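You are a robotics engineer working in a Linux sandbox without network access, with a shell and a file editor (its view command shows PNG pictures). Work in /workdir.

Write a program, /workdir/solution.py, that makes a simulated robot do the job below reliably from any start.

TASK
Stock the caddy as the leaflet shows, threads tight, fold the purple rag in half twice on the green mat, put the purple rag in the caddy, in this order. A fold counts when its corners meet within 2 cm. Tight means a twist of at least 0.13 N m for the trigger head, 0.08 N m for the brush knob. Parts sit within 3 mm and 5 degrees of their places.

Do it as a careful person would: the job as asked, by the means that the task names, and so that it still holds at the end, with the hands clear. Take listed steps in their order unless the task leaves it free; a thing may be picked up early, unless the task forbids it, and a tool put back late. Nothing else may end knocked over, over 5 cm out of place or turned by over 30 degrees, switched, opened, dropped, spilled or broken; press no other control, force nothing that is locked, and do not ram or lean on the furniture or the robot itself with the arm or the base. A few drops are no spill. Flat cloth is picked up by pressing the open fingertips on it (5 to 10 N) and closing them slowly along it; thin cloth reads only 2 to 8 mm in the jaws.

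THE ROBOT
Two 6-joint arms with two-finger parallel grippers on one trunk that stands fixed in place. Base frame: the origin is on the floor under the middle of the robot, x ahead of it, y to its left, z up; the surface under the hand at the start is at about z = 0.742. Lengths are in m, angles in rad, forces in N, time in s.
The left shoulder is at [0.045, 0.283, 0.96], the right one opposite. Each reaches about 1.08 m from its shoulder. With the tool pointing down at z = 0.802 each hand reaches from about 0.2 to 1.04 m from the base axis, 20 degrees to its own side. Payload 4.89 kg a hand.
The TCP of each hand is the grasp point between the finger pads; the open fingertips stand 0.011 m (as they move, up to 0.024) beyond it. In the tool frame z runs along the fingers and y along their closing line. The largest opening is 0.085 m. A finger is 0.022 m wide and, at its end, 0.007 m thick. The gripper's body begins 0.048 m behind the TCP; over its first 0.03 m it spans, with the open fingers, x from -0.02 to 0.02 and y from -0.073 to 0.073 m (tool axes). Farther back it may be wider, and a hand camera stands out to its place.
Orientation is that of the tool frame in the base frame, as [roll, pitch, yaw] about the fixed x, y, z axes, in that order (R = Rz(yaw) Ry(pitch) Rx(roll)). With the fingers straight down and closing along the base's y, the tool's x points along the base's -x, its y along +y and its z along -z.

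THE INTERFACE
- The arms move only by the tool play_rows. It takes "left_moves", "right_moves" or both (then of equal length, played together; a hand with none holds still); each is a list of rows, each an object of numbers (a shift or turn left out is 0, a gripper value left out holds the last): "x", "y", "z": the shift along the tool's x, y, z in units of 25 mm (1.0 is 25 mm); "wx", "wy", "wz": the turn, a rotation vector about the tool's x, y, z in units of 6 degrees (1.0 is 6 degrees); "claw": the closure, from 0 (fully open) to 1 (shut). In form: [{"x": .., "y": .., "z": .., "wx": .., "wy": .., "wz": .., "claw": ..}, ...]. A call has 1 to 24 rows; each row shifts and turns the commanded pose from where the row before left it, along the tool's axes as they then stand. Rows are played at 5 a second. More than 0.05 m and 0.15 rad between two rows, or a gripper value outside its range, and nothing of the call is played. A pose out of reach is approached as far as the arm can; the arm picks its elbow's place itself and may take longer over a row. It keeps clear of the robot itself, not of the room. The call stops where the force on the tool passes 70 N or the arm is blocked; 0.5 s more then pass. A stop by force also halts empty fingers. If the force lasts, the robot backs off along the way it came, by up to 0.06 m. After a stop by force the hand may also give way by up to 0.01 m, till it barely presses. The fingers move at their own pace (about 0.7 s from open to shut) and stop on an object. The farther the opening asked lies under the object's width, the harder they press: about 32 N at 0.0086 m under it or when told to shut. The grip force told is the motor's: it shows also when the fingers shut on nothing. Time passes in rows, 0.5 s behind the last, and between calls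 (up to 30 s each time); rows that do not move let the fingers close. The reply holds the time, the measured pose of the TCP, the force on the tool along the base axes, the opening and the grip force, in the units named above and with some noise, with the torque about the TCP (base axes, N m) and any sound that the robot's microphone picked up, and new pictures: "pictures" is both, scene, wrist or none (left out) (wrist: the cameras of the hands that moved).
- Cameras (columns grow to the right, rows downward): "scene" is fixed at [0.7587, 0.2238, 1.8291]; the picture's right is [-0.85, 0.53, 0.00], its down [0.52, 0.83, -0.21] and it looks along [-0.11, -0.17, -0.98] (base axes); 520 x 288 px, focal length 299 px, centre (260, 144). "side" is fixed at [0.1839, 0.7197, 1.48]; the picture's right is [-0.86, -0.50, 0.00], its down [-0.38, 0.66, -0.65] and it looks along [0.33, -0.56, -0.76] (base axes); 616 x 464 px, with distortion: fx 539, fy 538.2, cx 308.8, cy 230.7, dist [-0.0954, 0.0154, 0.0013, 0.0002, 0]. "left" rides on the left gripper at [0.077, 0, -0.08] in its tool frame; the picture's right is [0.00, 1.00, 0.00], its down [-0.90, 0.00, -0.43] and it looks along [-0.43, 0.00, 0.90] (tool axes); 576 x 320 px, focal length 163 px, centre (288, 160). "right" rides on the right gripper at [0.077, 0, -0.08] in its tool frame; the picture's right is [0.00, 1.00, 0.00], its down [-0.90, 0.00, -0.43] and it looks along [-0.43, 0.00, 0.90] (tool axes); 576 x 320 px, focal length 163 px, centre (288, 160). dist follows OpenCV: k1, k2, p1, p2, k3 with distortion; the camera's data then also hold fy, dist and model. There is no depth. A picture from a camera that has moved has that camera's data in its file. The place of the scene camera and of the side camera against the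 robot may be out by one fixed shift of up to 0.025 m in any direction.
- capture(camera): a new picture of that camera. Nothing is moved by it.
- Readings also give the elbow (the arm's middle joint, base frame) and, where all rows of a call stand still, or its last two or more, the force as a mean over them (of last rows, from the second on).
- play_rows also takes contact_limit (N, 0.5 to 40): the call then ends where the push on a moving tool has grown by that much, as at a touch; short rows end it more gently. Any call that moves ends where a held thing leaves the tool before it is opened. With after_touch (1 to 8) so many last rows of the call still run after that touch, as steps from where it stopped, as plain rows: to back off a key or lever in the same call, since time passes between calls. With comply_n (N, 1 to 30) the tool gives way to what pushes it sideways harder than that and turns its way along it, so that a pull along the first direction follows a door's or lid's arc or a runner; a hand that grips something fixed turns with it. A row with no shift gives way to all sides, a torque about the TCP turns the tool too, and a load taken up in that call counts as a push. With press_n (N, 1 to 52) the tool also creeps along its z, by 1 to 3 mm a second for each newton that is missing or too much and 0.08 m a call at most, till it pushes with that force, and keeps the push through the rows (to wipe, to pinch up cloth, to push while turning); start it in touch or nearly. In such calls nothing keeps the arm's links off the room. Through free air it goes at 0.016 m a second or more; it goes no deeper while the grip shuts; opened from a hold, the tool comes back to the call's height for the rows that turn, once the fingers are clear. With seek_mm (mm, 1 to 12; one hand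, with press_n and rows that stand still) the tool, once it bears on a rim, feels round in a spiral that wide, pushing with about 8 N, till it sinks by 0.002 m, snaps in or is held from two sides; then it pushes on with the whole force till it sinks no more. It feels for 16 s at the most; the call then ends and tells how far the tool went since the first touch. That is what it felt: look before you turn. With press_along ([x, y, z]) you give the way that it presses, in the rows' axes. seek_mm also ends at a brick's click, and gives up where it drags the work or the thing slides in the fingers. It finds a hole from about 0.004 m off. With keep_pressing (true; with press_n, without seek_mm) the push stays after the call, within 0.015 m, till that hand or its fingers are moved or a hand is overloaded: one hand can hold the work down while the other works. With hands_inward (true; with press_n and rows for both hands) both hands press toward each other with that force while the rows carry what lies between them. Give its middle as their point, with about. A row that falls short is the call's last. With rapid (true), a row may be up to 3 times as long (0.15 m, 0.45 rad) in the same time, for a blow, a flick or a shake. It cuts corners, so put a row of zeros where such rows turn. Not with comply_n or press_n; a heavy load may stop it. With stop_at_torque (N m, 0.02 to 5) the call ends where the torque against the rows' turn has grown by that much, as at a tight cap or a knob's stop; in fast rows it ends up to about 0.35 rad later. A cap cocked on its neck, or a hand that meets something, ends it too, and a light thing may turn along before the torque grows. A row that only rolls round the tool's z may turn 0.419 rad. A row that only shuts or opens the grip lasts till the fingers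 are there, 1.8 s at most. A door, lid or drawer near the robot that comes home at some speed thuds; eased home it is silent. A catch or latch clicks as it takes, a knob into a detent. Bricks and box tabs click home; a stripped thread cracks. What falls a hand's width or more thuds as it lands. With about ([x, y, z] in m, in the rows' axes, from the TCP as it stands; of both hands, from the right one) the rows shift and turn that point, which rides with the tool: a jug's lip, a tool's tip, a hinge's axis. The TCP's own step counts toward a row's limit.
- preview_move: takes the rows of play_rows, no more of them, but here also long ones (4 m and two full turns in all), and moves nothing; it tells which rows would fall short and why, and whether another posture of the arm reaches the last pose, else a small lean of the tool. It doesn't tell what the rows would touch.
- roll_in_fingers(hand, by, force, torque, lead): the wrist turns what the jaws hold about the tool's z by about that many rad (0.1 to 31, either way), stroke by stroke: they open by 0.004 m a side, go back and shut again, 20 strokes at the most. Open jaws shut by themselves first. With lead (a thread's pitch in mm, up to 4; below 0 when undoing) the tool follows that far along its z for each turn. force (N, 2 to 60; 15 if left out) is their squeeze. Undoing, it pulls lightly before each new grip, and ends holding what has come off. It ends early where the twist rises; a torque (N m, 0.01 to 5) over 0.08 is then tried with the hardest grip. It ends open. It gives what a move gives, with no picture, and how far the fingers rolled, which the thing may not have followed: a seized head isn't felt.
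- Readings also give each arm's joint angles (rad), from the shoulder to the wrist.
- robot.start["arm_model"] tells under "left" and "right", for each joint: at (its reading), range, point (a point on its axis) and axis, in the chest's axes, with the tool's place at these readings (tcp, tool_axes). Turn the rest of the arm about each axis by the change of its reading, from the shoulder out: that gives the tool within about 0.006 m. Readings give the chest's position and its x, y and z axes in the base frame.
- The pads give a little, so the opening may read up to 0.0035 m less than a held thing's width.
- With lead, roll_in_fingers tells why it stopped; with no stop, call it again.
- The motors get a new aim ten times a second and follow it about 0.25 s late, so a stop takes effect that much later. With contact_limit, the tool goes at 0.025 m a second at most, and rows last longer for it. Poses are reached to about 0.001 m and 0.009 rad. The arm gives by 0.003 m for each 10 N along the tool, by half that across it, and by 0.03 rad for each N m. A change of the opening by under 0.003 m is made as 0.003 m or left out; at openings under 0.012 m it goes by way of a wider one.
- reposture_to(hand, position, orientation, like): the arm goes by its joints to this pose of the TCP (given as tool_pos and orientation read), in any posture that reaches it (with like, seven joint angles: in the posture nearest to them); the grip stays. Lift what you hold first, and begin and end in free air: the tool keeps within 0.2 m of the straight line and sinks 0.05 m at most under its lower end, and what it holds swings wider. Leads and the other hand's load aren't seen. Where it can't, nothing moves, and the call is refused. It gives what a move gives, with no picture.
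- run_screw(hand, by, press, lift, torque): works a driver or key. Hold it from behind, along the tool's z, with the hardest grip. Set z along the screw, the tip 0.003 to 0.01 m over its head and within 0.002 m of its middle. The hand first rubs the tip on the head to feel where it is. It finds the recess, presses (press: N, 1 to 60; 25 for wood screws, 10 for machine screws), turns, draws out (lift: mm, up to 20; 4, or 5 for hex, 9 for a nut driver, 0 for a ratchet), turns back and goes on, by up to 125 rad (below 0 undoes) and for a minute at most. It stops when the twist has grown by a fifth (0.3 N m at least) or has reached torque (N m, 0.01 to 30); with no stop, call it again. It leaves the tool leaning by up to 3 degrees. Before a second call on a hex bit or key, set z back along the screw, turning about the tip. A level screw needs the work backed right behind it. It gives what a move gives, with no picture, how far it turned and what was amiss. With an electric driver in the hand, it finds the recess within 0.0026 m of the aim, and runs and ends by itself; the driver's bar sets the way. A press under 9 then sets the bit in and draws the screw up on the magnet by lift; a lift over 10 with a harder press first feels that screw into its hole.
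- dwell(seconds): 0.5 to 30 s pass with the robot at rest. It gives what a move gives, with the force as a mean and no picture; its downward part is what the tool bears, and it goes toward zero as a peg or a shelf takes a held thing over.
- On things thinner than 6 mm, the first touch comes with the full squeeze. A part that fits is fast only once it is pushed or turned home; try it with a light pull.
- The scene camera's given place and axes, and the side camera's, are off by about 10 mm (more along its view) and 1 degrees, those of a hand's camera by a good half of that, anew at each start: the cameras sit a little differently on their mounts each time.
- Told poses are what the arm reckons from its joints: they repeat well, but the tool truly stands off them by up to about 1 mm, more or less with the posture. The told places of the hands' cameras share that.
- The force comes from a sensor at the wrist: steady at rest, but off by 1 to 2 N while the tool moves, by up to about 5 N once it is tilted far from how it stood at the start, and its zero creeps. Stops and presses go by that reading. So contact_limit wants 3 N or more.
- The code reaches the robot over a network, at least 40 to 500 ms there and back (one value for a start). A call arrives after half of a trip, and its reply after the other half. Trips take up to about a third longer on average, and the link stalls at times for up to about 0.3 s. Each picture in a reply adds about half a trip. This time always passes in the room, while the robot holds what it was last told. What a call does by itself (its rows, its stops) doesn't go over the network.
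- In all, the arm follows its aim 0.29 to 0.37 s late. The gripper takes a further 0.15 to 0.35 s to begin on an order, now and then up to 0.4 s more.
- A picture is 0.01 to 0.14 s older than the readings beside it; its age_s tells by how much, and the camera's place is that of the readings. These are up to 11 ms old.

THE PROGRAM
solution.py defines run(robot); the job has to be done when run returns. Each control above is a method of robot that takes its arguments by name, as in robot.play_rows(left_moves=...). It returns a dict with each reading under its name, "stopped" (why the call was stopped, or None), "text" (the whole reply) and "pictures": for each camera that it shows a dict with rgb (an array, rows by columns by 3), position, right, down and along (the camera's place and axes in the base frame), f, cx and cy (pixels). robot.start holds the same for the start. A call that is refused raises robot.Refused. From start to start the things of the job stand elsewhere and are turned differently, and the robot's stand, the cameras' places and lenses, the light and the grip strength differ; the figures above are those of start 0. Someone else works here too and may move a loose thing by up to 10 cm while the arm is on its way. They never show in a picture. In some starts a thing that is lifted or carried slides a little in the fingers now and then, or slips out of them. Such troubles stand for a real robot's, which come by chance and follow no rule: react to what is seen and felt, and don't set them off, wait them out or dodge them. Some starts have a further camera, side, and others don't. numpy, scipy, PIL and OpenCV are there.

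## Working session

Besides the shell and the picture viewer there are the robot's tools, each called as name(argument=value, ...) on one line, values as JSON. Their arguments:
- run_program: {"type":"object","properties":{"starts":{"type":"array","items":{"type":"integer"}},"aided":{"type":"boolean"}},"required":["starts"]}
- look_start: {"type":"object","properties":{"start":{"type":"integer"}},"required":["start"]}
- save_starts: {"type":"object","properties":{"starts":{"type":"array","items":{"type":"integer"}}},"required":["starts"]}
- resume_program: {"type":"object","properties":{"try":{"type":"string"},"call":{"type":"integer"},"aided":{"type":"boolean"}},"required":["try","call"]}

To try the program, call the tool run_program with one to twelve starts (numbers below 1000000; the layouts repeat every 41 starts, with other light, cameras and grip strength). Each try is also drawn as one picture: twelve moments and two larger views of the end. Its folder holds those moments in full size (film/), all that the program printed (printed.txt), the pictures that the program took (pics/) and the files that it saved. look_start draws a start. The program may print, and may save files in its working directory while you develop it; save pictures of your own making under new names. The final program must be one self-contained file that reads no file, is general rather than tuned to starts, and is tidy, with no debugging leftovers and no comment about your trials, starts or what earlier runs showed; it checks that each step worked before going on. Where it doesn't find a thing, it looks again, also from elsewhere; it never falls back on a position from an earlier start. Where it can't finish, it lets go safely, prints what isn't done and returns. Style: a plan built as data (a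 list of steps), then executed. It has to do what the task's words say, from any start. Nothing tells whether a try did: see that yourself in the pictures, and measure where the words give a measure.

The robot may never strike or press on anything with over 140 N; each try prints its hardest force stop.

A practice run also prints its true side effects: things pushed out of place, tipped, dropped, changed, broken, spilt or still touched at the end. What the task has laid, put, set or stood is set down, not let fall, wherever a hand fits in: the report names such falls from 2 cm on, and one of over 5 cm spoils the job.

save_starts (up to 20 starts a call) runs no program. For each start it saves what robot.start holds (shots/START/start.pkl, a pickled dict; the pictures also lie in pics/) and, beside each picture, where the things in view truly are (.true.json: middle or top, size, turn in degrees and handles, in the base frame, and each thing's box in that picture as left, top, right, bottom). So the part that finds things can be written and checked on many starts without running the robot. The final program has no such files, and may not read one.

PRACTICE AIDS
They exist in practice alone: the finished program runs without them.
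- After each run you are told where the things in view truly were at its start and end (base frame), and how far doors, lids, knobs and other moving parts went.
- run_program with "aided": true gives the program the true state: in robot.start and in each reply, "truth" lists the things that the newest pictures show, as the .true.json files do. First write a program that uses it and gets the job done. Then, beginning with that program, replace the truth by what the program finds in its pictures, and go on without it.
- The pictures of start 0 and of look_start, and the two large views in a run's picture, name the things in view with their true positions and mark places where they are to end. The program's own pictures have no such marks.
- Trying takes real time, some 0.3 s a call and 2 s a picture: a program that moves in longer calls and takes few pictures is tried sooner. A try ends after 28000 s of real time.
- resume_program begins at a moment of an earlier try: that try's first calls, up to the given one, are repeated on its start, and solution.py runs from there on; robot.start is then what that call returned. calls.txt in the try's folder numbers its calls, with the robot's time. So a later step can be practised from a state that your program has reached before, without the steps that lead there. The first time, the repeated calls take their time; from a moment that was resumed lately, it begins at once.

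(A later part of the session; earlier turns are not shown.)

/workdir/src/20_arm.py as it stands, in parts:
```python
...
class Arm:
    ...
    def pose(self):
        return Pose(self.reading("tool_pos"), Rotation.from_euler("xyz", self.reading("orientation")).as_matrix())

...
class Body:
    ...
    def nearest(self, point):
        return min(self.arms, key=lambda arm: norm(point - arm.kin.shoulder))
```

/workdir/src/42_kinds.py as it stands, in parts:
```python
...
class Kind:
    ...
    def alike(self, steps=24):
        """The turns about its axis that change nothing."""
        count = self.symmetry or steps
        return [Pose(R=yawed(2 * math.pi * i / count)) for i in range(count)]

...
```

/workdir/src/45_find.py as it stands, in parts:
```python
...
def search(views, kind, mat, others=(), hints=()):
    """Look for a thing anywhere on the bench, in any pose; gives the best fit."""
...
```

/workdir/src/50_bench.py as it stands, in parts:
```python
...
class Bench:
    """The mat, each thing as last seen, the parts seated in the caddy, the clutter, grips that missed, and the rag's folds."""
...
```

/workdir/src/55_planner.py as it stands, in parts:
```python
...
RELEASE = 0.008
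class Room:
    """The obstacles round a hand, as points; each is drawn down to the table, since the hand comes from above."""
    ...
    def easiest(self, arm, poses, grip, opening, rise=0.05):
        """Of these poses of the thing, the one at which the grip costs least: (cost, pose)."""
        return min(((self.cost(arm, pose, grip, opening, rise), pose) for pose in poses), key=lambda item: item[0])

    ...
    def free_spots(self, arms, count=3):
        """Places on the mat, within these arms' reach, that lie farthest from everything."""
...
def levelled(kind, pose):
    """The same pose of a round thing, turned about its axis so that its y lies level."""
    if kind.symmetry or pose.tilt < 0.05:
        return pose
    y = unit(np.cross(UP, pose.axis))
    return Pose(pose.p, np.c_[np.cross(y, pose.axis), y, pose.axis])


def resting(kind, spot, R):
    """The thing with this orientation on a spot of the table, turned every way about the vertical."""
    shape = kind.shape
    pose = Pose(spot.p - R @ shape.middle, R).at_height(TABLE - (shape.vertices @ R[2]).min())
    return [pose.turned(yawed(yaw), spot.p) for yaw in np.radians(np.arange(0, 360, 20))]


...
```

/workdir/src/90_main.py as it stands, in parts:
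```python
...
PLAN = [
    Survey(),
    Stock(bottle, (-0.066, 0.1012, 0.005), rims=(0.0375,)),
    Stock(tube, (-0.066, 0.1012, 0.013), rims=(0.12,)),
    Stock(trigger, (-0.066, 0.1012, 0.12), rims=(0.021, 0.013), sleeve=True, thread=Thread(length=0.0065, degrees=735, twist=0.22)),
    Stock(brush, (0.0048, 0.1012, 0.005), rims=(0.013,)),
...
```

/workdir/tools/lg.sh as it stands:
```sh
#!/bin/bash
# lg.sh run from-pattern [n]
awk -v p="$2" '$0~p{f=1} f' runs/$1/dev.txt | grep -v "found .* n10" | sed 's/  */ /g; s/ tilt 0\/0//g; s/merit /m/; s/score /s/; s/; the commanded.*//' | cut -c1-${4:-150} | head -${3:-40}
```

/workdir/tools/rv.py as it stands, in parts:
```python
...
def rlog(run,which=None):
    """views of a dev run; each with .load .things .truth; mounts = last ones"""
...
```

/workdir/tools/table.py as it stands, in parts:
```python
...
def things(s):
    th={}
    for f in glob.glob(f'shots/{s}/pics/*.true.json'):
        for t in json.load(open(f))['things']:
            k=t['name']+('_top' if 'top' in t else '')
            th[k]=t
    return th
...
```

View /workdir/view/a.png

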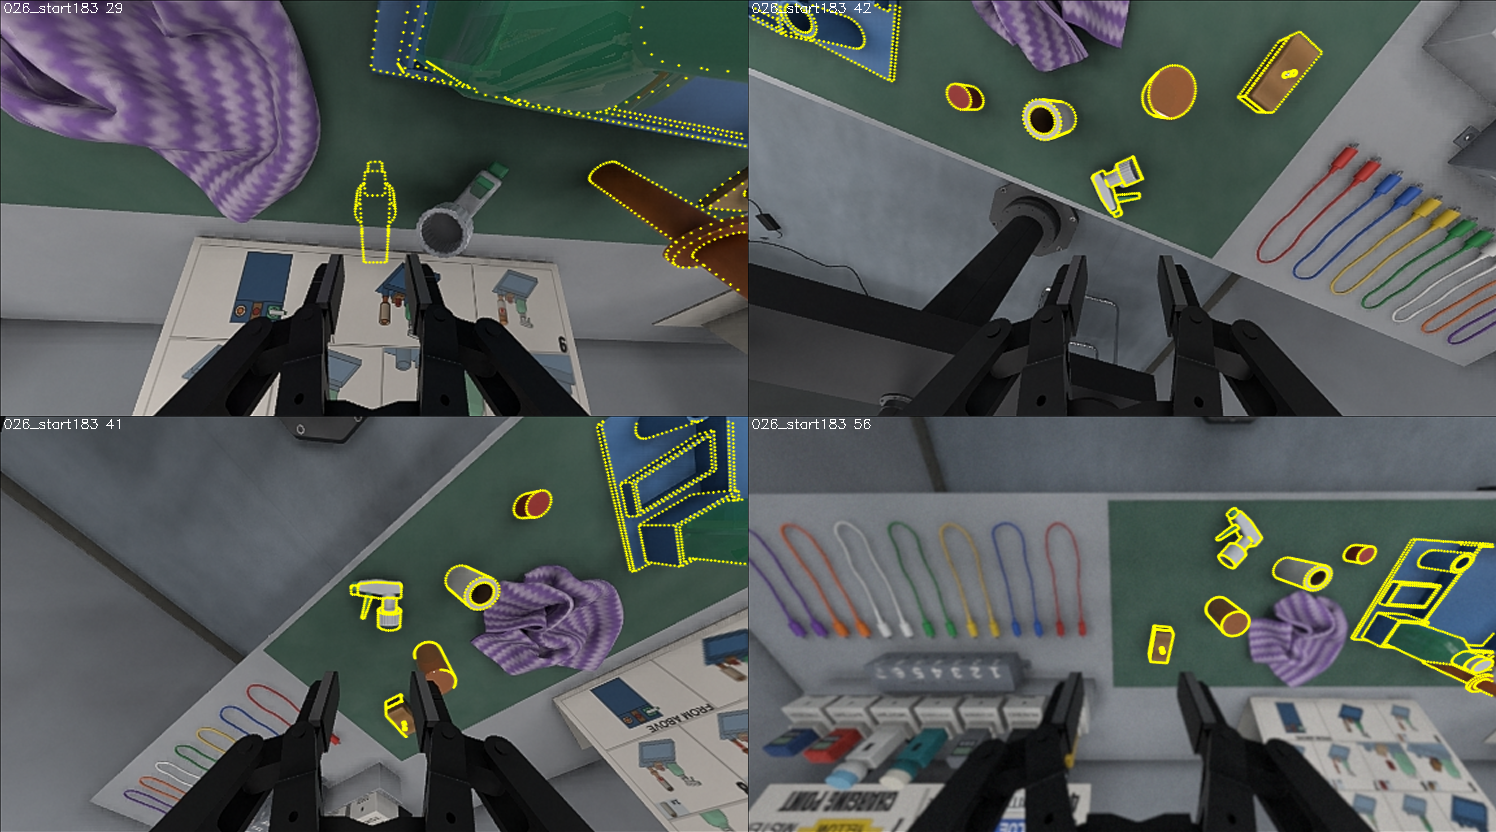

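```bash
cd /workdir; export OMP_NUM_THREADS=1 OPENBLAS_NUM_THREADS=1; cat > tools/t31.py <<'EOF'
exec(open('tools/rv.py').read().split("if __name__")[0])
run,i=sys.argv[1].split(':'); i=int(i); b,V=rlog(run,[i]); bench=Bench(b); v=V[i]; bench.mat=v.mat; bench.things=v.things; bench.clutter=b.clutter
step=PLAN[int(sys.argv[2])]; kind=step.kind; room=Room(bench,kind)
print('caddy',bench.things[caddy].pose.p,bench.things[caddy].pose.yaw,'mat',bench.mat.p,'thing',bench.things[kind].pose.p,bench.things[kind].pose.R.round(2).tolist())
starts = [levelled(kind, bench.things[kind].pose) @ twist for twist in kind.alike()]
picks=[]
for arm, grip in itertools.product(b.arms, kind.grips):
    cost, start = room.easiest(arm, starts, grip, grip.opening)
    if cost<math.inf: picks.append((cost+0.3*grip.rank,arm,grip,start))
picks.sort(key=lambda p:p[0]); home=bench.things[caddy].pose@step.place
print(len(picks)); n=0
for cost,arm,grip,start in picks:
    sl=180-math.degrees(grip.pose.tilt)
    if sl>62: continue
    sp=room.free_spots({arm,b.nearest(home.p)})
    more,end=room.easiest(arm,[p for s in sp for p in resting(kind,s,np.eye(3))],grip,grip.width+RELEASE)
    print(arm.side,'%.2f'%cost,grip.rank,'slant to axis %d'%sl,'pick slant %d'%(180-math.degrees((start@grip.pose).tilt)),'more %.2f'%more); n+=1
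    if n>10: break
print('best',picks[0][0])
EOF
python tools/t31.py 026_start183:43 3;  python tools/t31.py 026_start183:39 3; sed -n 1,113p src/30_shapes.py | grep -n "def gripper_shape" -A28
```

```text
caddy [0.7203 0.2113 0.742 ] 3.073112553145439 mat [ 0.7497 -0.0111  0.742 ] thing [ 0.6431 -0.2546  0.7638] [[0.65, 0.13, -0.75], [0.76, -0.14, 0.64], [-0.02, -0.98, -0.19]]
31
best 1.14317373906332
caddy [0.7203 0.2113 0.742 ] 3.073112553145439 mat [ 0.7497 -0.0111  0.742 ] thing [0.8837 0.1027 0.7646] [[0.9, -0.07, 0.43], [-0.43, -0.17, 0.88], [0.01, -0.98, -0.18]]
16
best 1.2709535978306412
```

```bash
cd /workdir; export OMP_NUM_THREADS=1 OPENBLAS_NUM_THREADS=1; sed -n 55,113p src/30_shapes.py; cat src/10_geometry.py | grep -n "def tilt" -A4; cat >> tools/t31.py <<'EOF'
for cost,arm,grip,start in picks: print(arm.side[0],'%.2f'%cost,grip.rank,'%d/%d'%(180-math.degrees(grip.pose.tilt),180-math.degrees((start@grip.pose).tilt)),end='; ')
EOF
python tools/t31.py 026_start183:43 3; echo; grep -h "carry.*rank" runs/02[456]*/dev.txt | grep "home False" | awk '{print $5,$9,$11}' | sort | uniq -c | sort -rn | head -30
```

```text
        return self.depth(points[near]).min(initial=most)

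    def hides(self, eye, points, slack=0.4 * MM):
        """Whether the piece stands between the eye and these points."""
        at_eye = self.planes[:, :3] @ eye + self.planes[:, 3] + slack
        rate = (points - eye) @ self.planes[:, :3].T
        t = -at_eye / np.where(abs(rate) < 1e-12, 1e-12, rate)
        enter = np.where(rate <= -1e-12, t, 0).max(1)
        leave = np.where(rate > -1e-12, t, 1).min(1)
        return enter < np.minimum(leave, 1)


def rod(diameter, bottom, top, centre=(0, 0), bore=0, **options):
    mouth = ring(bore / 2, top, centre=centre) if bore else None
    return Solid(ring(diameter / 2, bottom, centre=centre), ring(diameter / 2, top, centre=centre), mouth=mouth, **options)


def block(width, length, bottom, top, centre=(0, 0), wall=0, **options):
    mouth = oblong(width - 2 * wall, length - 2 * wall, top, centre) if wall else None
    return Solid(oblong(width, length, bottom, centre), oblong(width, length, top, centre), mouth=mouth, **options)


def slab(profile, thickness, **options):
    """An outline in x and z, drawn out along y."""
    x, z = np.array(profile, float).T
    return Solid(*[np.c_[x, np.full(len(x), y), z] for y in (-thickness / 2, thickness / 2)], **options)


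class Shape:
    """A thing made of solids, with its origin under its axis."""

    def __init__(self, *solids):
        self.solids = solids
        self.points, self.along, self.face_a, self.face_b, self.sharp = [
            np.concatenate(column) for column in zip(*[solid.samples for solid in solids])]
        self.vertices = np.vstack([solid.vertices for solid in solids])
        self.skin = np.vstack([solid.skin for solid in solids])
        self.skin_normals = np.vstack([solid.skin_normals for solid in solids])
        self.skin_owner = np.concatenate([np.full(len(solid.skin), i) for i, solid in enumerate(solids)])
        self.surface = np.vstack([self.skin, self.points[::max(1, len(self.points) // 700)]])
        self.height = self.vertices[:, 2].max()
        self.middle = (self.vertices.min(0) + self.vertices.max(0)) / 2
        self.radius = np.linalg.norm(self.vertices - self.middle, axis=1).max()

    def hides(self, eye, points):
        return np.any([solid.hides(eye, points) for solid in self.solids], axis=0)

    def depth(self, points):
        return np.min([solid.depth(points) for solid in self.solids], axis=0)

    def edges_from(self, eye):
        """The edge samples that show from this place, and which of them lie on an outline."""
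        sight = eye - self.points
        a, b = (sight * self.face_a).sum(1) > 0, (sight * self.face_b).sum(1) > 0
        shown = np.flatnonzero((a != b) | (a & b & self.sharp))
        shown = shown[~self.hides(eye, self.points[shown])]
        return shown, (a != b)[shown]


94:    def tilt(self):
95-        return math.acos(np.clip(self.R[2, 2], -1, 1))
96-
97-
caddy [0.7203 0.2113 0.742 ] 3.073112553145439 mat [ 0.7497 -0.0111  0.742 ] thing [ 0.6431 -0.2546  0.7638] [[0.65, 0.13, -0.75], [0.76, -0.14, 0.64], [-0.02, -0.98, -0.19]]
31
best 1.14317373906332
r 1.14 1 105/3; r 1.17 1 105/9; l 1.21 1 89/11; r 1.22 1 105/11; r 1.22 1 89/11; r 1.24 1 105/3; r 1.28 1 105/9; l 1.30 1 105/11; r 1.31 1 89/11; r 1.31 1 105/11; r 1.32 1 119/20; l 1.33 1 105/3; r 1.34 1 119/18; r 1.40 1 105/21; l 1.45 1 105/21; r 1.45 1 119/20; r 1.45 1 119/18; l 1.47 1 89/15; r 1.48 1 89/15; l 1.49 1 74/26; r 1.50 1 74/26; r 1.51 1 105/21; r 1.55 1 119/21; l 1.56 1 105/9; r 1.56 1 89/15; r 1.59 1 74/26; r 1.64 1 119/21; r 1.95 1 135/34; r 2.09 1 135/34; r 2.16 1 119/27; r 2.26 1 119/27; 
      9 left 1 11>0
      7 right 1 45>45
      6 right 0 0>0
      5 left 0 49>45
      3 left 1 41>59
      3 left 0 48>45
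      2 left 1 43>59
      2 left 1 43>45
      2 left 1 3>0
      2 left 1 12>0
      1 right 2 51>45
      1 right 2 50>45
      1 right 1 56>30
      1 right 1 19>0
      1 right 1 13>15
      1 right 0 58>60
      1 right 0 58>30
      1 right 0 43>45
      1 right 0 30>59
      1 right 0 15>14
      1 left 2 6>0
      1 left 1 8>0
      1 left 1 7>15
      1 left 1 44>45
      1 left 1 42>59
      1 left 1 39>59
      1 left 1 23>0
      1 left 1 10>15
      1 left 1 10>0
      1 left 0 56>30
```

```bash
cd /workdir; tools/lg.sh 026_start183 "#321" 60 170 | grep -v "peck\|stroke" | cut -d' ' -f3- | head -24; echo ----; tools/lg.sh 026_start197 "screw on the brush knob" 60 170 | cut -d' ' -f3- | head -60
```

```text
#321 v118 found trigger head n3 m0.64 [ 0.64 -0.255 0.778] tilt 175 err [-0.1 -1. 2.6] tilt 175/174
#321 v118 carry right cost 3.86 rank 1 slant 56>30 home False [ 0.647 -0.235 0.809] [ 0.609 -0.058 0.759]
#325 v119 check trigger head n1 m0.55 s0.66/155 gap 1.3 [-0.3 0.1 -1. ] err [-0.4 -0.9 1.6] tilt 175/174
#327 v119 take [ 0.2 -0.2 1.7] 0.0338 0.0338
#330 v119 set down at 2.2
#338 v122 found trigger head n3 m0.64 [ 0.622 -0.094 0.777] tilt 85 err [ 0.5 -0.2 2.2] tilt 85/85
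#338 v122 carry right cost 2.35 rank 1 slant 19>0 home False [ 0.616 -0.061 0.76 ] [ 0.643 -0.245 0.759]
#342 v123 check trigger head n1 m0.61 s0.75/147 gap 0.6 [ 0.4 0.1 -0.2] err [ 0.9 -0.1 2. ] tilt 85/85
#344 v123 take [ 0.3 0. -0.1] 0.0335 0.0338
#346 v123 set down at 3.0
#354 v126 found trigger head n3 m0.64 [ 0.612 -0.249 0.781] tilt 86 err [ 0.1 -0. 3. ] tilt 86/85
#354 v126 carry right cost 3.45 rank 0 slant 43>45 home False [ 0.644 -0.244 0.761] [ 0.595 -0.239 0.742]
#357 v127 check trigger head n1 m0.57 s0.74/147 gap 0.8 [-0.2 0.6 0.3] err [-0.1 0.5 3.3] tilt 86/85
#361 v127 take [ -7. -9.5 -277. ] 0.0 0.018000000000000002
#369 v130 found trigger head n3 m0.65 [ 0.612 -0.249 0.781] tilt 85 err [-0. -0. 3.1] tilt 85/85
#369 v130 carry left cost 3.68 rank 0 slant 56>30 home False [ 0.643 -0.245 0.76 ] [ 0.625 -0.263 0.742]
#374 v131 check trigger head n1 m0.66 s0.79/161 gap 0.6 [-0.2 -0.4 -0.4] err [-0.3 -0.4 2.7] tilt 85/85
#377 v131 take [ 89.6 -28.4 -216.4] 0.0 0.018000000000000002
#387 v134 found trigger head n3 m0.64 [ 0.612 -0.249 0.781] tilt 86 err [ 0.1 -0.2 3.1] tilt 86/85
#387 v134 carry right cost 3.71 rank 0 slant 30>59 home False [ 0.644 -0.244 0.761] [ 0.6 -0.235 0.742]
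#390 v135 check trigger head n1 m0.60 s0.66/147 gap 0.7 [-0.6 -0.3 0.1] err [-0.5 -0.5 3.2] tilt 86/85
v135 take [ 0.3 0.2 -1. ] 0.018 0.018000000000000002
v135 set down at -0.6
v138 found trigger head n3 m0.59 [ 0.608 -0.249 0.775] tilt 0 err [ 0.1 -0.6 -0.1]
----
#154 v41 ===== screw on the brush knob
#160 v44 found brush knob n3 m0.79 [ 0.741 -0.47 0.759] tilt 1 err [-0.7 -3. 4.4] tilt 1/0
#160 v44 carry right cost 4.16 rank 0 slant 16>15 home True [ 0.742 -0.47 0.747] [0.828 0.068 0.781]
#163 v45 check brush knob n1 m0.71 s0.80/62 gap 1.6 [ 0.4 0.7 -1.4] err [-0.3 -2.3 2.9] tilt 1/0
#165 v45 take [-0.4 -0.3 0.3] 0.0281 0.0277
#168 v46 in hand err [-1. -0.6 -3.9] tilt 0/2
#168 v46 check caddy n1 m0.38 s0.34/578 gap 0.5 [-0. 0.5 0. ] err [ 0.8 -0.8] yaw 0.0
#168 v46 check caddy n1 m0.40 s0.37/600 gap 0.7 [-0.2 0.7 0. ] err [ 0.6 -0.7] yaw 0.1
#168 v46 check caddy n1 m0.33 s0.27/648 gap 0.9 [-0.9 0.1 0. ] err [-37.9 20.1] yaw 172.1
#168 v46 check caddy n1 m0.39 s0.29/758 gap 0.6 [-0. -0.6 -0. ] err [ 0.6 -1.3] yaw 179.7
#168 v46 check caddy n1 m0.41 s0.34/744 gap 0.5 [-0.4 0.2 -0. ] err [ 0.2 -0.5] yaw -179.7
#168 v46 found caddy n1 m0.41 [0.732 0.105 0.766] tilt 0 err [ 0.2 -0.5] yaw -179.7
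#170 v46 peck left 9.6 at [ 0.5 -1.1]
#171 v46 press left 9.5 [-0.8 -0.7 5. ] rim [17. 3.] 0.0281
#173 v46 peck left 9.5 at [ 1.6 -1.3]
#174 v46 press left 9.3 [-0.2 -0.7 4.3] rim [25. 18.] 0.0281
#176 v46 peck left 8.0 at [2.1 0.4]
#177 v46 press left 3.8 [-3. -0.6 5.2] rim [35. 23.] 0.0281
#179 v46 peck left 4.2 at [2.8 0.2]
#180 v46 press left 4.1 [-3.4 -4.4 6. ] rim [29. 9.] 0.0281
#182 v46 peck left 4.2 at [3. 0.4]
#183 v46 press left 4.2 [-2.4 -4.5 4.1] rim [47. 9.] 0.0281
#185 v46 peck left 4.5 at [4. 1.4]
#186 v46 press left 4.3 [-0.1 -5.1 4.8] rim [46. 33.] 0.0281
#188 v46 peck left 4.6 at [4.2 1.6]
#189 v46 press left 4.5 [ 1. -4.8 4.5] rim [45. 35.] 0.0281
#191 v46 peck left 4.7 at [5.2 2.1]
#192 v46 press left 4.6 [ 3.4 -5.1 4.3] rim [31. 19.] 0.0281
#194 v46 peck left 5.0 at [6.5 1.9]
#195 v46 press left 4.8 [-0.1 -5.6 6. ] rim [37. 6.] 0.0281
#197 v46 peck left 5.2 at [7.4 1.7]
#198 v46 press left 5.0 [-0.3 -5.2 4.6] rim [ 42. -19.] 0.0281
#200 v46 peck left 5.2 at [8. 2.2]
#201 v46 press left 5.1 [ 0.6 -4.9 4.4] rim [30. -1.] 0.0281
#203 v46 peck left 5.2 at [9. 2.4]
#204 v46 press left 4.9 [ 1.1 -5.1 5. ] rim [19. 13.] 0.0281
#206 v46 peck left 5.5 at [10. 2.5]
#207 v46 press left 5.4 [ 1. -5.1 4.9] rim [16. -1.] 0.0281
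#209 v46 peck left 5.6 at [11.1 3. ]
#210 v46 press left 5.4 [ 1.4 -4.5 4.8] rim [-6. -1.] 0.0281
#212 v46 peck left 5.6 at [10.9 2.8]
#213 v46 press left 5.5 [-2.1 -1.3 6. ] rim [ 16. -12.] 0.0281
#215 v46 peck left 5.7 at [11. 2.5]
#216 v46 press left 5.3 [-3.2 -4.2 5.9] rim [ 19. -11.] 0.0281
#217 v46 TROUBLE the brush knob doesn't go into its place
#217 v46 ===== screw on the brush knob
#220 v46 set down at 30.9
#245 v59 found brush knob n3 m0.72 [ 0.738 -0.468 0.8 ] tilt 178 err [-1.1 -2.7 5. ] tilt 178/0
#245 v59 carry right cost 3.75 rank 0 slant 58>30 home False [ 0.738 -0.468 0.813] [ 0.561 -0.118 0.756]
#248 v60 check brush knob n1 m0.47 s0.43/63 gap 3.4 [ 0.7 -2.1 -2.6] err [-0.4 -4.7 2.4] tilt 178/0
#254 v63 found brush knob n3 m0.71 [ 0.738 -0.468 0.8 ] tilt 178 err [-1.1 -2.9 5.4] tilt 178/0
#258 v63 take [-0.6 0.6 0.4] 0.0281 0.0277
#260 v63 set down at 19.5
#268 v66 found brush knob n3 m0.80 [ 0.553 -0.135 0.766] tilt 93 err [ 0.3 -2.2 5.5] tilt 93/90
#268 v66 carry left cost 3.65 rank 0 slant 48>45 home False [ 0.557 -0.123 0.766] [ 0.559 -0.13 0.742]
#273 v67 check brush knob n1 m0.40 s0.33/63 gap 1.8 [-1.6 -0.6 -0.3] err [-1.4 -2.8 5.2] tilt 93/90
#279 v70 found brush knob n3 m0.75 [ 0.552 -0.132 0.759] tilt 88 err [-0.8 1. -0.5] tilt 88/90
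#285 v73 found brush knob n3 m0.76 [ 0.552 -0.132 0.76 ] tilt 88 err [-0.6 0.9 -0.5] tilt 88/90
#285 v73 carry right cost 5.90 rank 0 slant 58>29 home True [ 0.556 -0.12 0.759] [0.827 0.074 0.781]
#289 v74 check brush knob n1 m0.45 s0.39/63 gap 2.0 [ 0.5 -1.3 -1.4] err [-0.2 -0.4 -1.9] tilt 88/90
```

```bash
cd /workdir; cat src/45_find.py
```

```text
# ---------------------------------------------------------------- finding things

BENCH = np.array([[-0.26, -0.56], [0.40, 0.62]])
SURE, LIKELY = 0.55, 0.42


def locate_flat(views, kind, yaws):
    """A first guess of a large flat thing's pose: the place and turn that cover most of its colour."""
    cell, shape = 0.005, kind.shape
    grid = plan_grid(np.arange(-0.2, 1.6, cell), np.arange(-0.9, 0.9, cell), TABLE + shape.vertices[:, 2].mean() / 2)
    worth = np.where(colour_table(*kind.telling), 1.0, -0.6 * colour_table("mat", "grey", "white", "beige"))
    evidence = sum(worth[view.labels_at(grid)] for view in views).astype(np.float32)
    steps = np.arange(-int(shape.radius / cell), int(shape.radius / cell) + 1) * cell
    middle = np.r_[shape.middle[:2], shape.vertices[:, 2].min() + MM]
    found = []
    for yaw in np.radians(yaws):
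        footprint = shape.depth(plan_grid(steps, steps, 0.0) @ yawed(yaw) + middle) < 0
        covered = cv2.filter2D(evidence, -1, footprint.astype(np.float32))
        best = np.unravel_index(covered.argmax(), covered.shape)
        found.append((covered[best], Pose(grid[best] - yawed(yaw) @ middle, yawed(yaw)).at_height(TABLE)))
    return max(found, key=lambda item: item[0])[1]


def within_bench(mat, points):
    local = mat.local(points)
    return ((local[..., :2] > BENCH[0]) & (local[..., :2] < BENCH[1])).all(-1)


def seeds(views, kind, colour, allowed, count=6):
    """Points where patches of this colour meet, seen from several places."""
    number, found = COLOURS.index(colour), []
    heights = TABLE + np.arange(0.002, 0.2, 0.003)
    for view in views:
        mask = (view.labels == number).astype(np.uint8)
        _, patches, stats, _ = cv2.connectedComponentsWithStats(mask, connectivity=4)
        spread = stats[1:, cv2.CC_STAT_AREA] ** 0.5 * (view.pose.p[2] - TABLE) / view.focal
        likely = 1 + np.flatnonzero((spread > kind.shape.radius / 12) & (spread < kind.shape.radius * 5))
        if not len(likely):
            continue
        middles = ndimage.maximum_position(cv2.distanceTransform(mask, cv2.DIST_L2, 3), patches, likely)
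        lines = view.on_plane(np.array(middles)[:, None, ::-1], heights)
        labels = np.array([other.labels_at(lines) for other in views])
        weights = np.array([np.linalg.norm(lines - other.pose.p, axis=-1).clip(0.3) / 0.3 for other in views]) ** -4
        hits, seen = labels == number, labels != UNSEEN
        votes = np.where(allowed(lines) & (hits.sum(0) > 1), (hits * weights).sum(0) / ((seen * weights).sum(0) + 0.3), 0)
        votes = ndimage.gaussian_filter1d(votes, 1.5, axis=1) - 0.5 * (heights - TABLE)
        found += [(row.max(), line[row.argmax()]) for row, line in zip(votes, lines) if row.max() > 0.2]
    chosen = []
    for _, point in sorted(found, key=lambda item: -item[0]):
        if all(norm(point - other) > 0.6 * kind.shape.radius for other in chosen):
            chosen.append(point)
    return chosen[:count]


class Clues:
    """The views nearest to a point, and their pixels of a thing's telling colours round it."""

    def __init__(self, views, kind, point, reach):
        showing = [view for view in views if view.labels_at(point) != UNSEEN]
        self.kind, self.views, self.marks = kind, sorted(showing or views, key=lambda view: norm(view.pose.p - point))[:5], []
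        for view in self.views:
            scale, marks = view.pose.local(point)[2] / view.focal, []
            for colour in kind.telling:
                pixels = np.argwhere(view.mask(colour))[:, ::-1]
                pixels = pixels[np.linalg.norm(pixels - view.project(point), axis=1) * scale < reach]
                picks = np.linspace(0, len(pixels) - 1, min(16, len(pixels) // 3)).astype(int)
                marks.append((pixels[picks], kind.looks[:, COLOURS.index(colour)] == 1, scale))
            self.marks.append(marks)

    def merit(self, turns, places):
        """For many poses at once: how well the shape's colours fill its outline, end there, and account for the marks."""
        kind, shape = self.kind, self.kind.shape
        points = shape.skin[kind.probes] @ turns.transpose(0, 2, 1) + places[:, None]
        normals = shape.skin_normals[kind.probes] @ turns.transpose(0, 2, 1)
        probe = np.arange(len(kind.probes))
        inner = outer = met = inner_count = outer_count = mark_count = 0
        for view, marks in zip(self.views, self.marks):
            uv = view.project(points - 1.5 * MM * normals)
            within, beyond = view.labels_under(uv), view.labels_at(points + 4 * MM * normals)
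            facing = (unit(view.pose.p - points) * normals).sum(-1)
            shown, grazing = (facing > -0.1) & (within != UNSEEN), (1 - abs(facing)) ** 2 * (beyond != UNSEEN)
            inner, inner_count = inner + (shown * kind.looks[probe, within]).sum(1), inner_count + shown.sum(1)
            outer, outer_count = outer + (grazing * kind.looks[probe, beyond]).sum(1), outer_count + grazing.sum(1)
            for pixels, alike, scale in marks:
                near = uv[:, alike]
                gaps = ((near ** 2).sum(-1)[..., None] - 2 * near @ pixels.T).min(1) + (pixels ** 2).sum(1)
                met, mark_count = met + (1 / (1 + gaps * (4 * scale / shape.radius) ** 2)).sum(1), mark_count + len(pixels)
        rise = (turns[:, 2] @ shape.vertices.T).min(1) + places[:, 2] - TABLE
        afloat = np.clip((rise - 0.009) * 3, 0, 0.1) + np.maximum(-rise - 0.002, 0) * 30
        filled = inner / (inner_count + len(probe) / 4) - 0.4 * outer / (outer_count + 1)
        return 0.6 * filled + 0.4 * met / (mark_count + 4) - afloat


def guesses(views, kind, colour, seed, random):
    """The likeliest poses of a thing that has this colour at this point, each with its merit."""
    shape, draws = kind.shape, 6000
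    clues = Clues(views, kind, seed, 1.6 * shape.radius)
    ups = unit(random.normal(size=(draws, 3)))
    ups[::2] = unit(np.vstack([np.eye(3), -np.eye(3), [UP] * 3])[random.integers(9, size=draws // 2)] + 0.01 * ups[::2])
    ahead = unit(np.cross(ups, random.normal(size=(draws, 3))))
    turns = np.stack([ahead, np.cross(ups, ahead), ups], 1)
    anchors = shape.skin[random.choice(kind.probes[kind.looks[:, COLOURS.index(colour)] == 1], draws)]
    places = seed - np.einsum("nij,nj->ni", turns, 0.9 * anchors + 0.1 * shape.middle)
    rise = (turns[:, 2] @ shape.vertices.T).min(1) + places[:, 2] - TABLE
    keep = np.argsort(abs(rise - 0.004) + 0.02 * random.random(draws))[:1500]
    turns, places = turns[keep], places[keep] - UP * np.minimum(rise[keep], 0)[:, None]
    merit = clues.merit(turns, places)
    best = np.argsort(-merit)
    for number, scale in ((24, 0.3), (16, 0.2), (12, 0.15), (8, 0.1), (8, 0.07), (6, 0.05), (6, 0.03)):
        turns, places, tries = turns[best[:number]], places[best[:number]], 32
        steps = random.normal(size=(2, number, tries, 3)) * scale * random.random((2, number, tries, 1))
        steps[:, :, 0] = 0
        middles = np.repeat(places + turns @ shape.middle, tries, 0)
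        turns = Rotation.from_rotvec(1.5 * steps[0].reshape(-1, 3)).as_matrix() @ np.repeat(turns, tries, 0)
        places = middles + 0.8 * shape.radius * steps[1].reshape(-1, 3) - turns @ shape.middle
        merit = clues.merit(turns, places)
        best = merit.reshape(number, tries).argmax(1) + tries * np.arange(number)
        best = best[np.argsort(-merit[best])]
    return [(merit[i], Pose(places[i], turns[i])) for i in best]


def refine(views, kind, pose, others=(), reaches=(3, 2, 1.5, 1.5), play=ANY_WAY):
    """Fit a thing from this guess, and judge the fit by its edges and its colours."""
    sighting = Sighting(kind.shape, pose, ON_MAT if kind.flat else play)
    fit(views, [sighting], reaches, others=others)
    clues = Clues(views, kind, sighting.middle, 1.2 * kind.shape.radius)
    colours = clues.merit(sighting.pose.R[None], sighting.pose.p[None])[0]
    sighting.views = views
    sighting.merit = (sighting.score + colours) / 2 * min(1.0, sighting.seen / 20)
    return sighting


def floor_under(point, others):
    """The height of the mat under a point, or of a low board or floor that lies there."""
    column = point * [1, 1, 0] + UP * (TABLE + np.arange(0.0005, 0.01, 0.001))[:, None]
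    return TABLE + MM * max([(other.shape.depth(other.pose.local(column)) < 0).sum() for other in others], default=0)


def best_fit(views, kind, poses, others=()):
    """The best fit from these guesses, from poses near the best and like it, and from the thing standing there."""
    def merit(sighting):
        return sighting.merit

    random = np.random.default_rng(0)
    best = max((refine(views, kind, pose, others) for pose in poses), key=merit)
    for twin, reaches in itertools.product(kind.twins, ((5, 3, 2, 1.5, 1.5), (3, 2, 1.5, 1.5))):
        best = max(best, refine(views, kind, best.pose @ twin, others, reaches), key=merit)
    if kind.flat:
        return best
    for _ in range(8):
        spin, shift = random.normal(size=(2, 3)) * [[0.12], [0.002]]
        best = max(best, refine(views, kind, best.pose.turned(turn(spin), best.middle).shifted(shift), others), key=merit)
    if kind.ends_alike and best.pose.axis[2] < 0:
        best.pose = best.pose @ end_for_end(kind.shape)
    upright = best.pose.turned(swing(best.pose.axis, UP), best.middle).at_height(floor_under(best.middle, others))
    standing = refine(views, kind, upright, others, (4, 3, 2, 1.5), STANDING)
    return standing if standing.merit > best.merit - (0.08 if kind.gap(standing.pose, best.pose) < 0.004 else 0.025) else best


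def search(views, kind, mat, others=(), hints=()):
    """Look for a thing anywhere on the bench, in any pose; gives the best fit."""
    def allowed(points):
        free = within_bench(mat, points)
        for other in others:
            near = free & (np.linalg.norm(points - other.middle, axis=-1) < other.shape.radius)
            free[near] = other.shape.depth(other.pose.local(points[near])) > 0.003
        return free

    random = np.random.default_rng(len(views))
    ranked = [item for colour in kind.telling for seed in seeds(views, kind, colour, allowed)
              for item in guesses(views, kind, colour, seed, random)]
    groups = [[pose] for pose in hints]
    for _, pose in sorted(ranked, key=lambda item: -item[0]):
        middle = pose(kind.shape.middle)
        group = next((group for group in groups if norm(group[0](kind.shape.middle) - middle) < kind.shape.radius), None)
        if group is None:
            groups += [[pose]] if allowed(middle[None])[0] else []
        elif len(group) < 5 and all(kind.gap(pose, other) > 0.005 for other in group):
            group.append(pose)
    best = Sighting(kind.shape, Pose())
    for number, group in enumerate(groups[:7]):
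        if number < 3 or best.merit < SURE:
            best = max(best, best_fit(views, kind, group, others), key=lambda sighting: sighting.merit)
    return best


def raised_points(views, mat):
    """Points on whatever stands on the table: for each place, the height at which the pictures agree best."""
    cell, heights = 0.004, np.r_[0:0.06:0.004, 0.06:0.3:0.006]
    ground = mat(plan_grid(*[np.arange(low - 0.05, high + 0.08, cell) for low, high in BENCH.T], 0.0))
    logs = [np.log(view.image + 0.15) for view in views]

    def mean(image):
        return cv2.GaussianBlur(image, (0, 0), 1.5)

    agreement = []
    for height in heights:
        total, own, count = 0, 0, 0
        for view, image in zip(views, logs):
            uv = view.project(ground + UP * height)
            seen = cv2.erode(view.sees(uv).astype(np.float32), np.ones((5, 5)))
            detail = sample(image, uv)
            detail -= mean(detail)
            detail *= (seen / np.sqrt(mean((detail ** 2).sum(-1)) + 0.02 ** 2))[..., None]
            total, own, count = total + detail, own + (detail ** 2).sum(-1), count + seen
        agreement.append(mean(((total ** 2).sum(-1) - own) / np.maximum(count * (count - 1), 8)))
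    agreement = np.array(agreement)
    best, height = agreement.max(0), heights[agreement.argmax(0)]
    sure = (best > 0.4) & (best > agreement[:2].max(0) + 0.15) & (height > 0.01)
    sure &= abs(height - ndimage.median_filter(np.where(sure, height, 0), 5)) < 0.012
    return (ground + UP * height[..., None])[sure]


def leaflet_heights(points, plan):
    """The height over each place of the plan of the board that leans back beyond the mat (all in the mat's frame)."""
    points = points[(points[:, 0] > MAT.vertices[:, 0].max()) & (abs(points[:, 1]) < MAT.vertices[:, 1].max())]
    if len(points) < 60:
        return 0.0
    terms, random = np.c_[np.ones(len(points)), points[:, 1:]], np.random.default_rng(0)
    planes = [np.linalg.lstsq(terms[picks], points[picks, 0], rcond=None)[0] for picks in random.integers(len(points), size=(200, 3))]
    on_it = max((abs(terms @ plane - points[:, 0]) < 0.005 for plane in planes if plane[2] > 0.2), key=np.sum, default=[])
    if np.sum(on_it) < 50:
        return 0.0
    foot, skew, lean = np.linalg.lstsq(terms[on_it], points[on_it, 0], rcond=None)[0]
    x, y = plan[..., 0], plan[..., 1]
    beside = (y < points[on_it, 1].min() - 0.04) | (y > points[on_it, 1].max() + 0.04)
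    return np.where(beside, 0.0, np.clip((x - foot - skew * y) / lean, 0, 0.27))


def mostly(views, points, test):
    """Where most of the views that see these points pass a test, given as a picture for each view."""
    pixels = [view.project(points) for view in views]
    seen = np.array([view.sees(uv) for view, uv in zip(views, pixels)])
    passed = np.array([sample(test(view).astype(np.float32), uv) > 0.5 for view, uv in zip(views, pixels)])
    return (seen & passed).sum(0) > 0.6 * seen.sum(0)


def clutter(views, mat, things):
    """Points on all that stands on the table besides the known things."""
    cell, points = 0.008, raised_points(views, mat)
    for thing in things:
        points = points[thing.shape.depth(thing.pose.local(points)) > 0.015]
    points = mat.local(points[(points[:, 2] < TABLE + 0.08) | (MAT.depth(mat.local(points) * [1, 1, 0]) > MM)])
    plan = plan_grid(*[np.arange(low - 0.06, high + 0.1, cell) for low, high in BENCH.T], 0.0)
    heights = np.zeros(plan.shape[:2])
    np.maximum.at(heights, tuple(np.rint((points - plan[0, 0])[:, :2] / cell).astype(int).T), points[:, 2])
    # Plain dark boxes show their height only here and there.
    dim = mostly(views, mat(plan), lambda view: view.light < TABLE_LIGHT / 2) & (MAT.depth(plan) > 0.01)
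    patches, count = ndimage.label(ndimage.binary_opening(dim, np.ones((3, 3))))
    tops = np.r_[0, ndimage.maximum(ndimage.maximum_filter(heights, 3), patches, np.arange(count) + 1)]
    small = np.bincount(patches.ravel()) * cell ** 2 < 0.012
    rag = 0.01 * mostly(views, mat(plan), lambda view: view.mask("purple"))
    heights = np.maximum(np.maximum(heights, (tops * small)[patches]), np.maximum(rag, leaflet_heights(points, plan)))
    lowest = ndimage.minimum_filter(heights, 3)
    return mat(np.vstack([(plan + UP * (heights - down)[..., None])[heights - down > np.maximum(lowest - cell, 0)]
                          for down in np.arange(0, 0.3, cell)]))
```

```bash
cd /workdir; sed -n 1,266p src/40_vision.py | awk '/^class Sighting/,0'
```

```text
class Sighting:
    """A shape at a pose, and how far a fit may shift and turn it along the given axes."""

    def __init__(self, shape, pose, play=ON_MAT, axes=None):
        self.shape, self.pose, self.guess = shape, pose, pose
        self.play, self.axes = np.array(play), np.eye(3) if axes is None else axes
        self.score, self.seen, self.merit, self.views = 0.0, 0, 0.0, []

    @property
    def middle(self):
        return self.pose(self.shape.middle)

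    def drift(self):
        """The shift and turn since the first guess, along the axes of its play."""
        shift = self.middle - self.guess(self.shape.middle)
        return np.r_[shift @ self.axes, turn_vector(self.pose.R @ self.guess.R.T) @ self.axes]

    def nudge(self, step):
        self.pose = self.pose.turned(turn(self.axes @ step[3:]), self.middle).shifted(self.axes @ step[:3])


def edge_samples(view, sighting, others=(), outline_only=False):
    """Points on the shape's visible edges, their pixels, and the outward directions across them."""
    shape, pose, eye = sighting.shape, sighting.pose, view.pose.p
    index, outline = shape.edges_from(pose.local(eye))
    index = index[outline] if outline_only else index
    points = pose(shape.points[index])
    uv = view.project(points)
    keep = view.sees(uv)
    for other in others:
        if other is not sighting and keep.any():
            keep[keep] = ~other.shape.hides(other.pose.local(eye), other.pose.local(points[keep]))
    index, points, uv = index[keep], points[keep], uv[keep]
    along = unit(view.project(points + MM * shape.along[index] @ pose.R.T) - uv)
    across = np.c_[-along[:, 1], along[:, 0]]
    outward = view.project(points + MM * (shape.face_a[index] + shape.face_b[index]) @ pose.R.T) - uv
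    return points, uv, across * np.where((outward * across).sum(1) < 0, -1, 1)[:, None]


def find_edges(view, uv, across, reach, colours=None):
    """For each pixel, the offset across to the likeliest edge within reach, and its weight.

    With colours, the edge is where those colours end; else it is any step in the picture.
    """
    offsets = np.arange(-reach - 1.5, reach + 1.6, 0.5)
    spots = uv[:, None] + offsets[:, None] * across[:, None]
    along = np.c_[across[:, 1], -across[:, 0]][:, None]
    image = cv2.GaussianBlur(view.mask(*colours).astype(np.float32), (0, 0), 1.0) if colours else view.image
    profile = sum(sample(image, spots + side * along) for side in (-1, 0, 1)) / 3
    slope = profile[:, :-2] - profile[:, 2:]
    strength = np.maximum(slope, 0) * 0.3 if colours else np.linalg.norm(slope, axis=-1)
    before, here, after = strength[:, :-2], strength[:, 1:-1], strength[:, 2:]
    offsets = offsets[2:-2]
    firm = here / (here + EDGE_STRENGTH * 2)
    merit = np.where((here >= before) & (here > after), firm * np.exp(-0.7 * (offsets / reach) ** 2), 0)
    rows, best = np.arange(len(uv)), merit.argmax(1)
    a, b, c = before[rows, best], here[rows, best], after[rows, best]
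    offset = offsets[best] + 0.25 * np.clip((c - a) / np.maximum(2 * b - a - c, 1e-9), -1, 1)
    return offset, np.where(merit[rows, best] > 0, b ** 2 / (b ** 2 + EDGE_STRENGTH ** 2), 0)


def fit(views, sightings, reaches=(3, 2, 1.5, 1.5), by_colour=False, arms=(), others=()):
    """Move the sightings, and the camera mounts of these arms, till the shapes' edges meet those in the views."""
    first = {item: 6 * i for i, item in enumerate([*sightings, *arms])}
    for reach in reaches:
        blocks, offsets, weights = [], [], []
        for sighting in sightings:
            colours = {name for solid in sighting.shape.solids for name in solid.colours} if by_colour else None
            hits = []
            for view in views:
                points, uv, across = edge_samples(view, sighting, [*sightings, *others], by_colour)
                if not len(points):
                    continue
                offset, weight = find_edges(view, uv, across, reach, colours)
                local = view.pose.local(points)
                slope = np.c_[across, -(across * local[:, :2]).sum(1) / local[:, 2]] * view.focal / local[:, 2:]
                world = slope @ view.pose.R.T
                rows = np.zeros((len(points), 6 * len(first)))
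                rows[:, first[sighting]:][:, :6] = np.c_[world @ sighting.axes, np.cross(points - sighting.middle, world) @ sighting.axes]
                if view.arm in arms:
                    rows[:, first[view.arm]:][:, :6] = -np.c_[slope, np.cross(local, slope)]
                blocks.append(rows), offsets.append(offset), weights.append(weight)
                hits.append(weight * np.exp(-(offset / 0.9) ** 2))
            sighting.seen = sum(map(len, hits))
            sighting.score = float(np.concatenate(hits).mean()) if hits else 0.0
        if not blocks:
            return
        jacobian, offset, weight = np.vstack(blocks), np.concatenate(offsets), np.concatenate(weights)
        firmness = 1.0 / np.concatenate([s.play for s in sightings] + [MOUNT_PLAY] * len(arms)) ** 2
        drift = np.concatenate([s.drift() for s in sightings] + [np.r_[a.mount.p, turn_vector(a.mount.R)] for a in arms])
        step = np.zeros(len(drift))
        for scale in (reach, reach / 2, reach / 3):
            trust = weight / (1 + ((offset - jacobian @ step) / scale) ** 2) / reach ** 2
            step = np.linalg.solve(jacobian.T @ (jacobian * trust[:, None]) + np.diag(firmness),
                                   jacobian.T @ (trust * offset) - firmness * drift)
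        for sighting in sightings:
            sighting.nudge(step[first[sighting]:][:6])
        for arm in arms:
            part = step[first[arm]:][:6]
            arm.mount = arm.mount @ Pose(part[:3], turn(part[3:]))
```

```bash
cd /workdir; cat > tools/t32.py <<'EOF'
import re,glob,sys,numpy as np
for f in sorted(glob.glob(sys.argv[1]+'/dev.txt')):
    out=[]; last=None
    for l in open(f):
        m=re.search(r'found (.*) n3 merit (\S+) \[(.*?)\] tilt \d+ err \[(.*?)\] tilt (\d+)/(\d+)',l)
        if m: last=m
        m=re.search(r'carry (\w)',l)
        if m and last:
            e=[float(v) for v in last[4].split()]; p=[float(v) for v in last[3].split()]
            out.append('%s%s(%.0f,%.0f,%.0f)%s'%(last[1].split()[-1][:2],'L' if p[1]>0 else 'R',*e,'' if last[6]=='0' else '~')); last=None
    print(f[5:17],' '.join(out[:14]).replace('-0,','0,').replace('-0)','0)'))
EOF
python tools/t32.py 'runs/026_*'; python tools/t32.py 'runs/024_*'; grep -n "MOUNT_PLAY\|^STANDING\|^ANY_WAY\|^ON_MAT" src/40_vision.py
```

```text
026_start166 boR(0,1,-1) tuL(1,-1,1) heL(-1,-2,0)~ heR(0,-2,1)~ heL(0,-1,0) brR(1,1,0) knR(0,1,0) haL(1,-2,-1) roR(0,1,0) coR(0,1,0)
026_start169 boR(-1,1,-1) tuL(2,1,-1) heL(1,1,-3) brR(-2,1,0) knR(-2,0,0) haL(1,1,-1) roR(-2,2,0) coR(-1,1,0)
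026_start173 boR(2,1,1) tuL(-1,-1,2) heL(-1,1,0) brR(2,1,0) brR(1,1,0) knR(2,1,0) knR(2,0,3) knR(2,1,0) haL(-1,-1,0) roR(2,2,0) coR(2,1,0)
026_start177 boR(0,0,0) tuL(1,-1,2) heL(0,0,0) brR(0,0,0) knR(0,0,0) haL(1,0,-1) roR(-1,0,0) coR(0,0,0)
026_start180 boR(0,2,-1) tuL(0,0,-1) heL(1,-1,0) brR(0,3,-1) knR(0,2,-1) haL(0,-1,-2) roR(0,2,0) coR(-1,2,-1)
026_start182 boL(0,-1,0) tuL(0,-2,2) heL(1,-2,0) brR(2,1,0) knR(1,1,0) haL(0,-2,1)~ roR(1,0,0) coR(1,0,0)
026_start183 boR(0,0,0) tuL(0,-1,2) heL(-1,-1,0) heL(-1,-1,1)~ heR(-1,-2,1)~ heR(0,-2,1)~ heR(0,-2,2)~ heR(0,-2,4)~ heR(0,-2,1)~ heR(0,-2,1)~ heR(-1,-2,1)~ heR(0,-2,2)~ heR(0,-1,3)~ heR(-1,-2,1)~
026_start184 boR(0,0,0) tuL(0,1,2) heL(-1,1,1)~ heR(-1,2,0) brR(0,0,0) knL(0,1,0) haL(0,1,-1)~ roR(0,0,0) coR(0,0,0)
026_start186 boR(-1,1,0) tuL(1,0,1) heL(1,0,0)~ heL(-1,1,-1)~ heL(1,1,0)~ heR(1,0,0)~ heR(1,1,0) brR(-2,0,0) brR(-1,0,0) brR(-1,0,0) knL(0,0,0) haL(0,0,-1)~ haL(1,0,0)~ haL(0,0,-1)
026_start189 boR(-1,-2,0) tuL(0,1,2) heL(0,0,1)~ heL(1,1,1)~ heL(0,2,0) brR(-1,-2,0) knR(-1,-1,0) haL(0,1,0)~ haR(1,-2,1)~ haR(1,-1,0)~ haR(-2,-1,1)~ roR(0,-1,0) coR(0,-2,0)
026_start194 boR(0,-1,0) tuL(0,0,2) heL(0,1,0)~ brR(1,-1,0) knR(1,-1,0) haL(0,1,0) roL(0,1,0) coL(0,1,0)
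026_start197 boR(0,-2,4) tuL(-1,1,-1) heL(-2,1,-2)~ brR(0,-3,0) knR(-1,-3,4) knR(-1,-3,5) knR(0,-2,6)~ knR(-1,1,0)~ knR(1,-2,5)~ knR(-1,1,0)~ knR(0,-2,5)~ knR(-1,1,-1)~ knR(0,-2,5)~ knR(0,1,0)~
024_start44/ boR(0,1,0) tuL(-1,-1,0) heL(-1,0,0) brR(0,1,0)
024_start49/ boR(-1,-1,0) tuL(0,0,-1) heL(1,0,0)~ heR(-1,-1,0) brR(0,-1,0) knR(-1,-1,0)
024_start59/ boL(1,-1,-1)
158:ON_MAT = (0.05, 0.05, 1e-5, 1e-5, 1e-5, 1.0)
159:STANDING = (0.05, 0.05, 0.0005, 0.001, 0.001, 1.0)
160:ANY_WAY = (0.05, 0.05, 0.05, 0.5, 0.5, 0.5)
161:MOUNT_PLAY = np.array([0.006, 0.006, 0.006, 0.01, 0.01, 0.01])
253:        firmness = 1.0 / np.concatenate([s.play for s in sightings] + [MOUNT_PLAY] * len(arms)) ** 2
```

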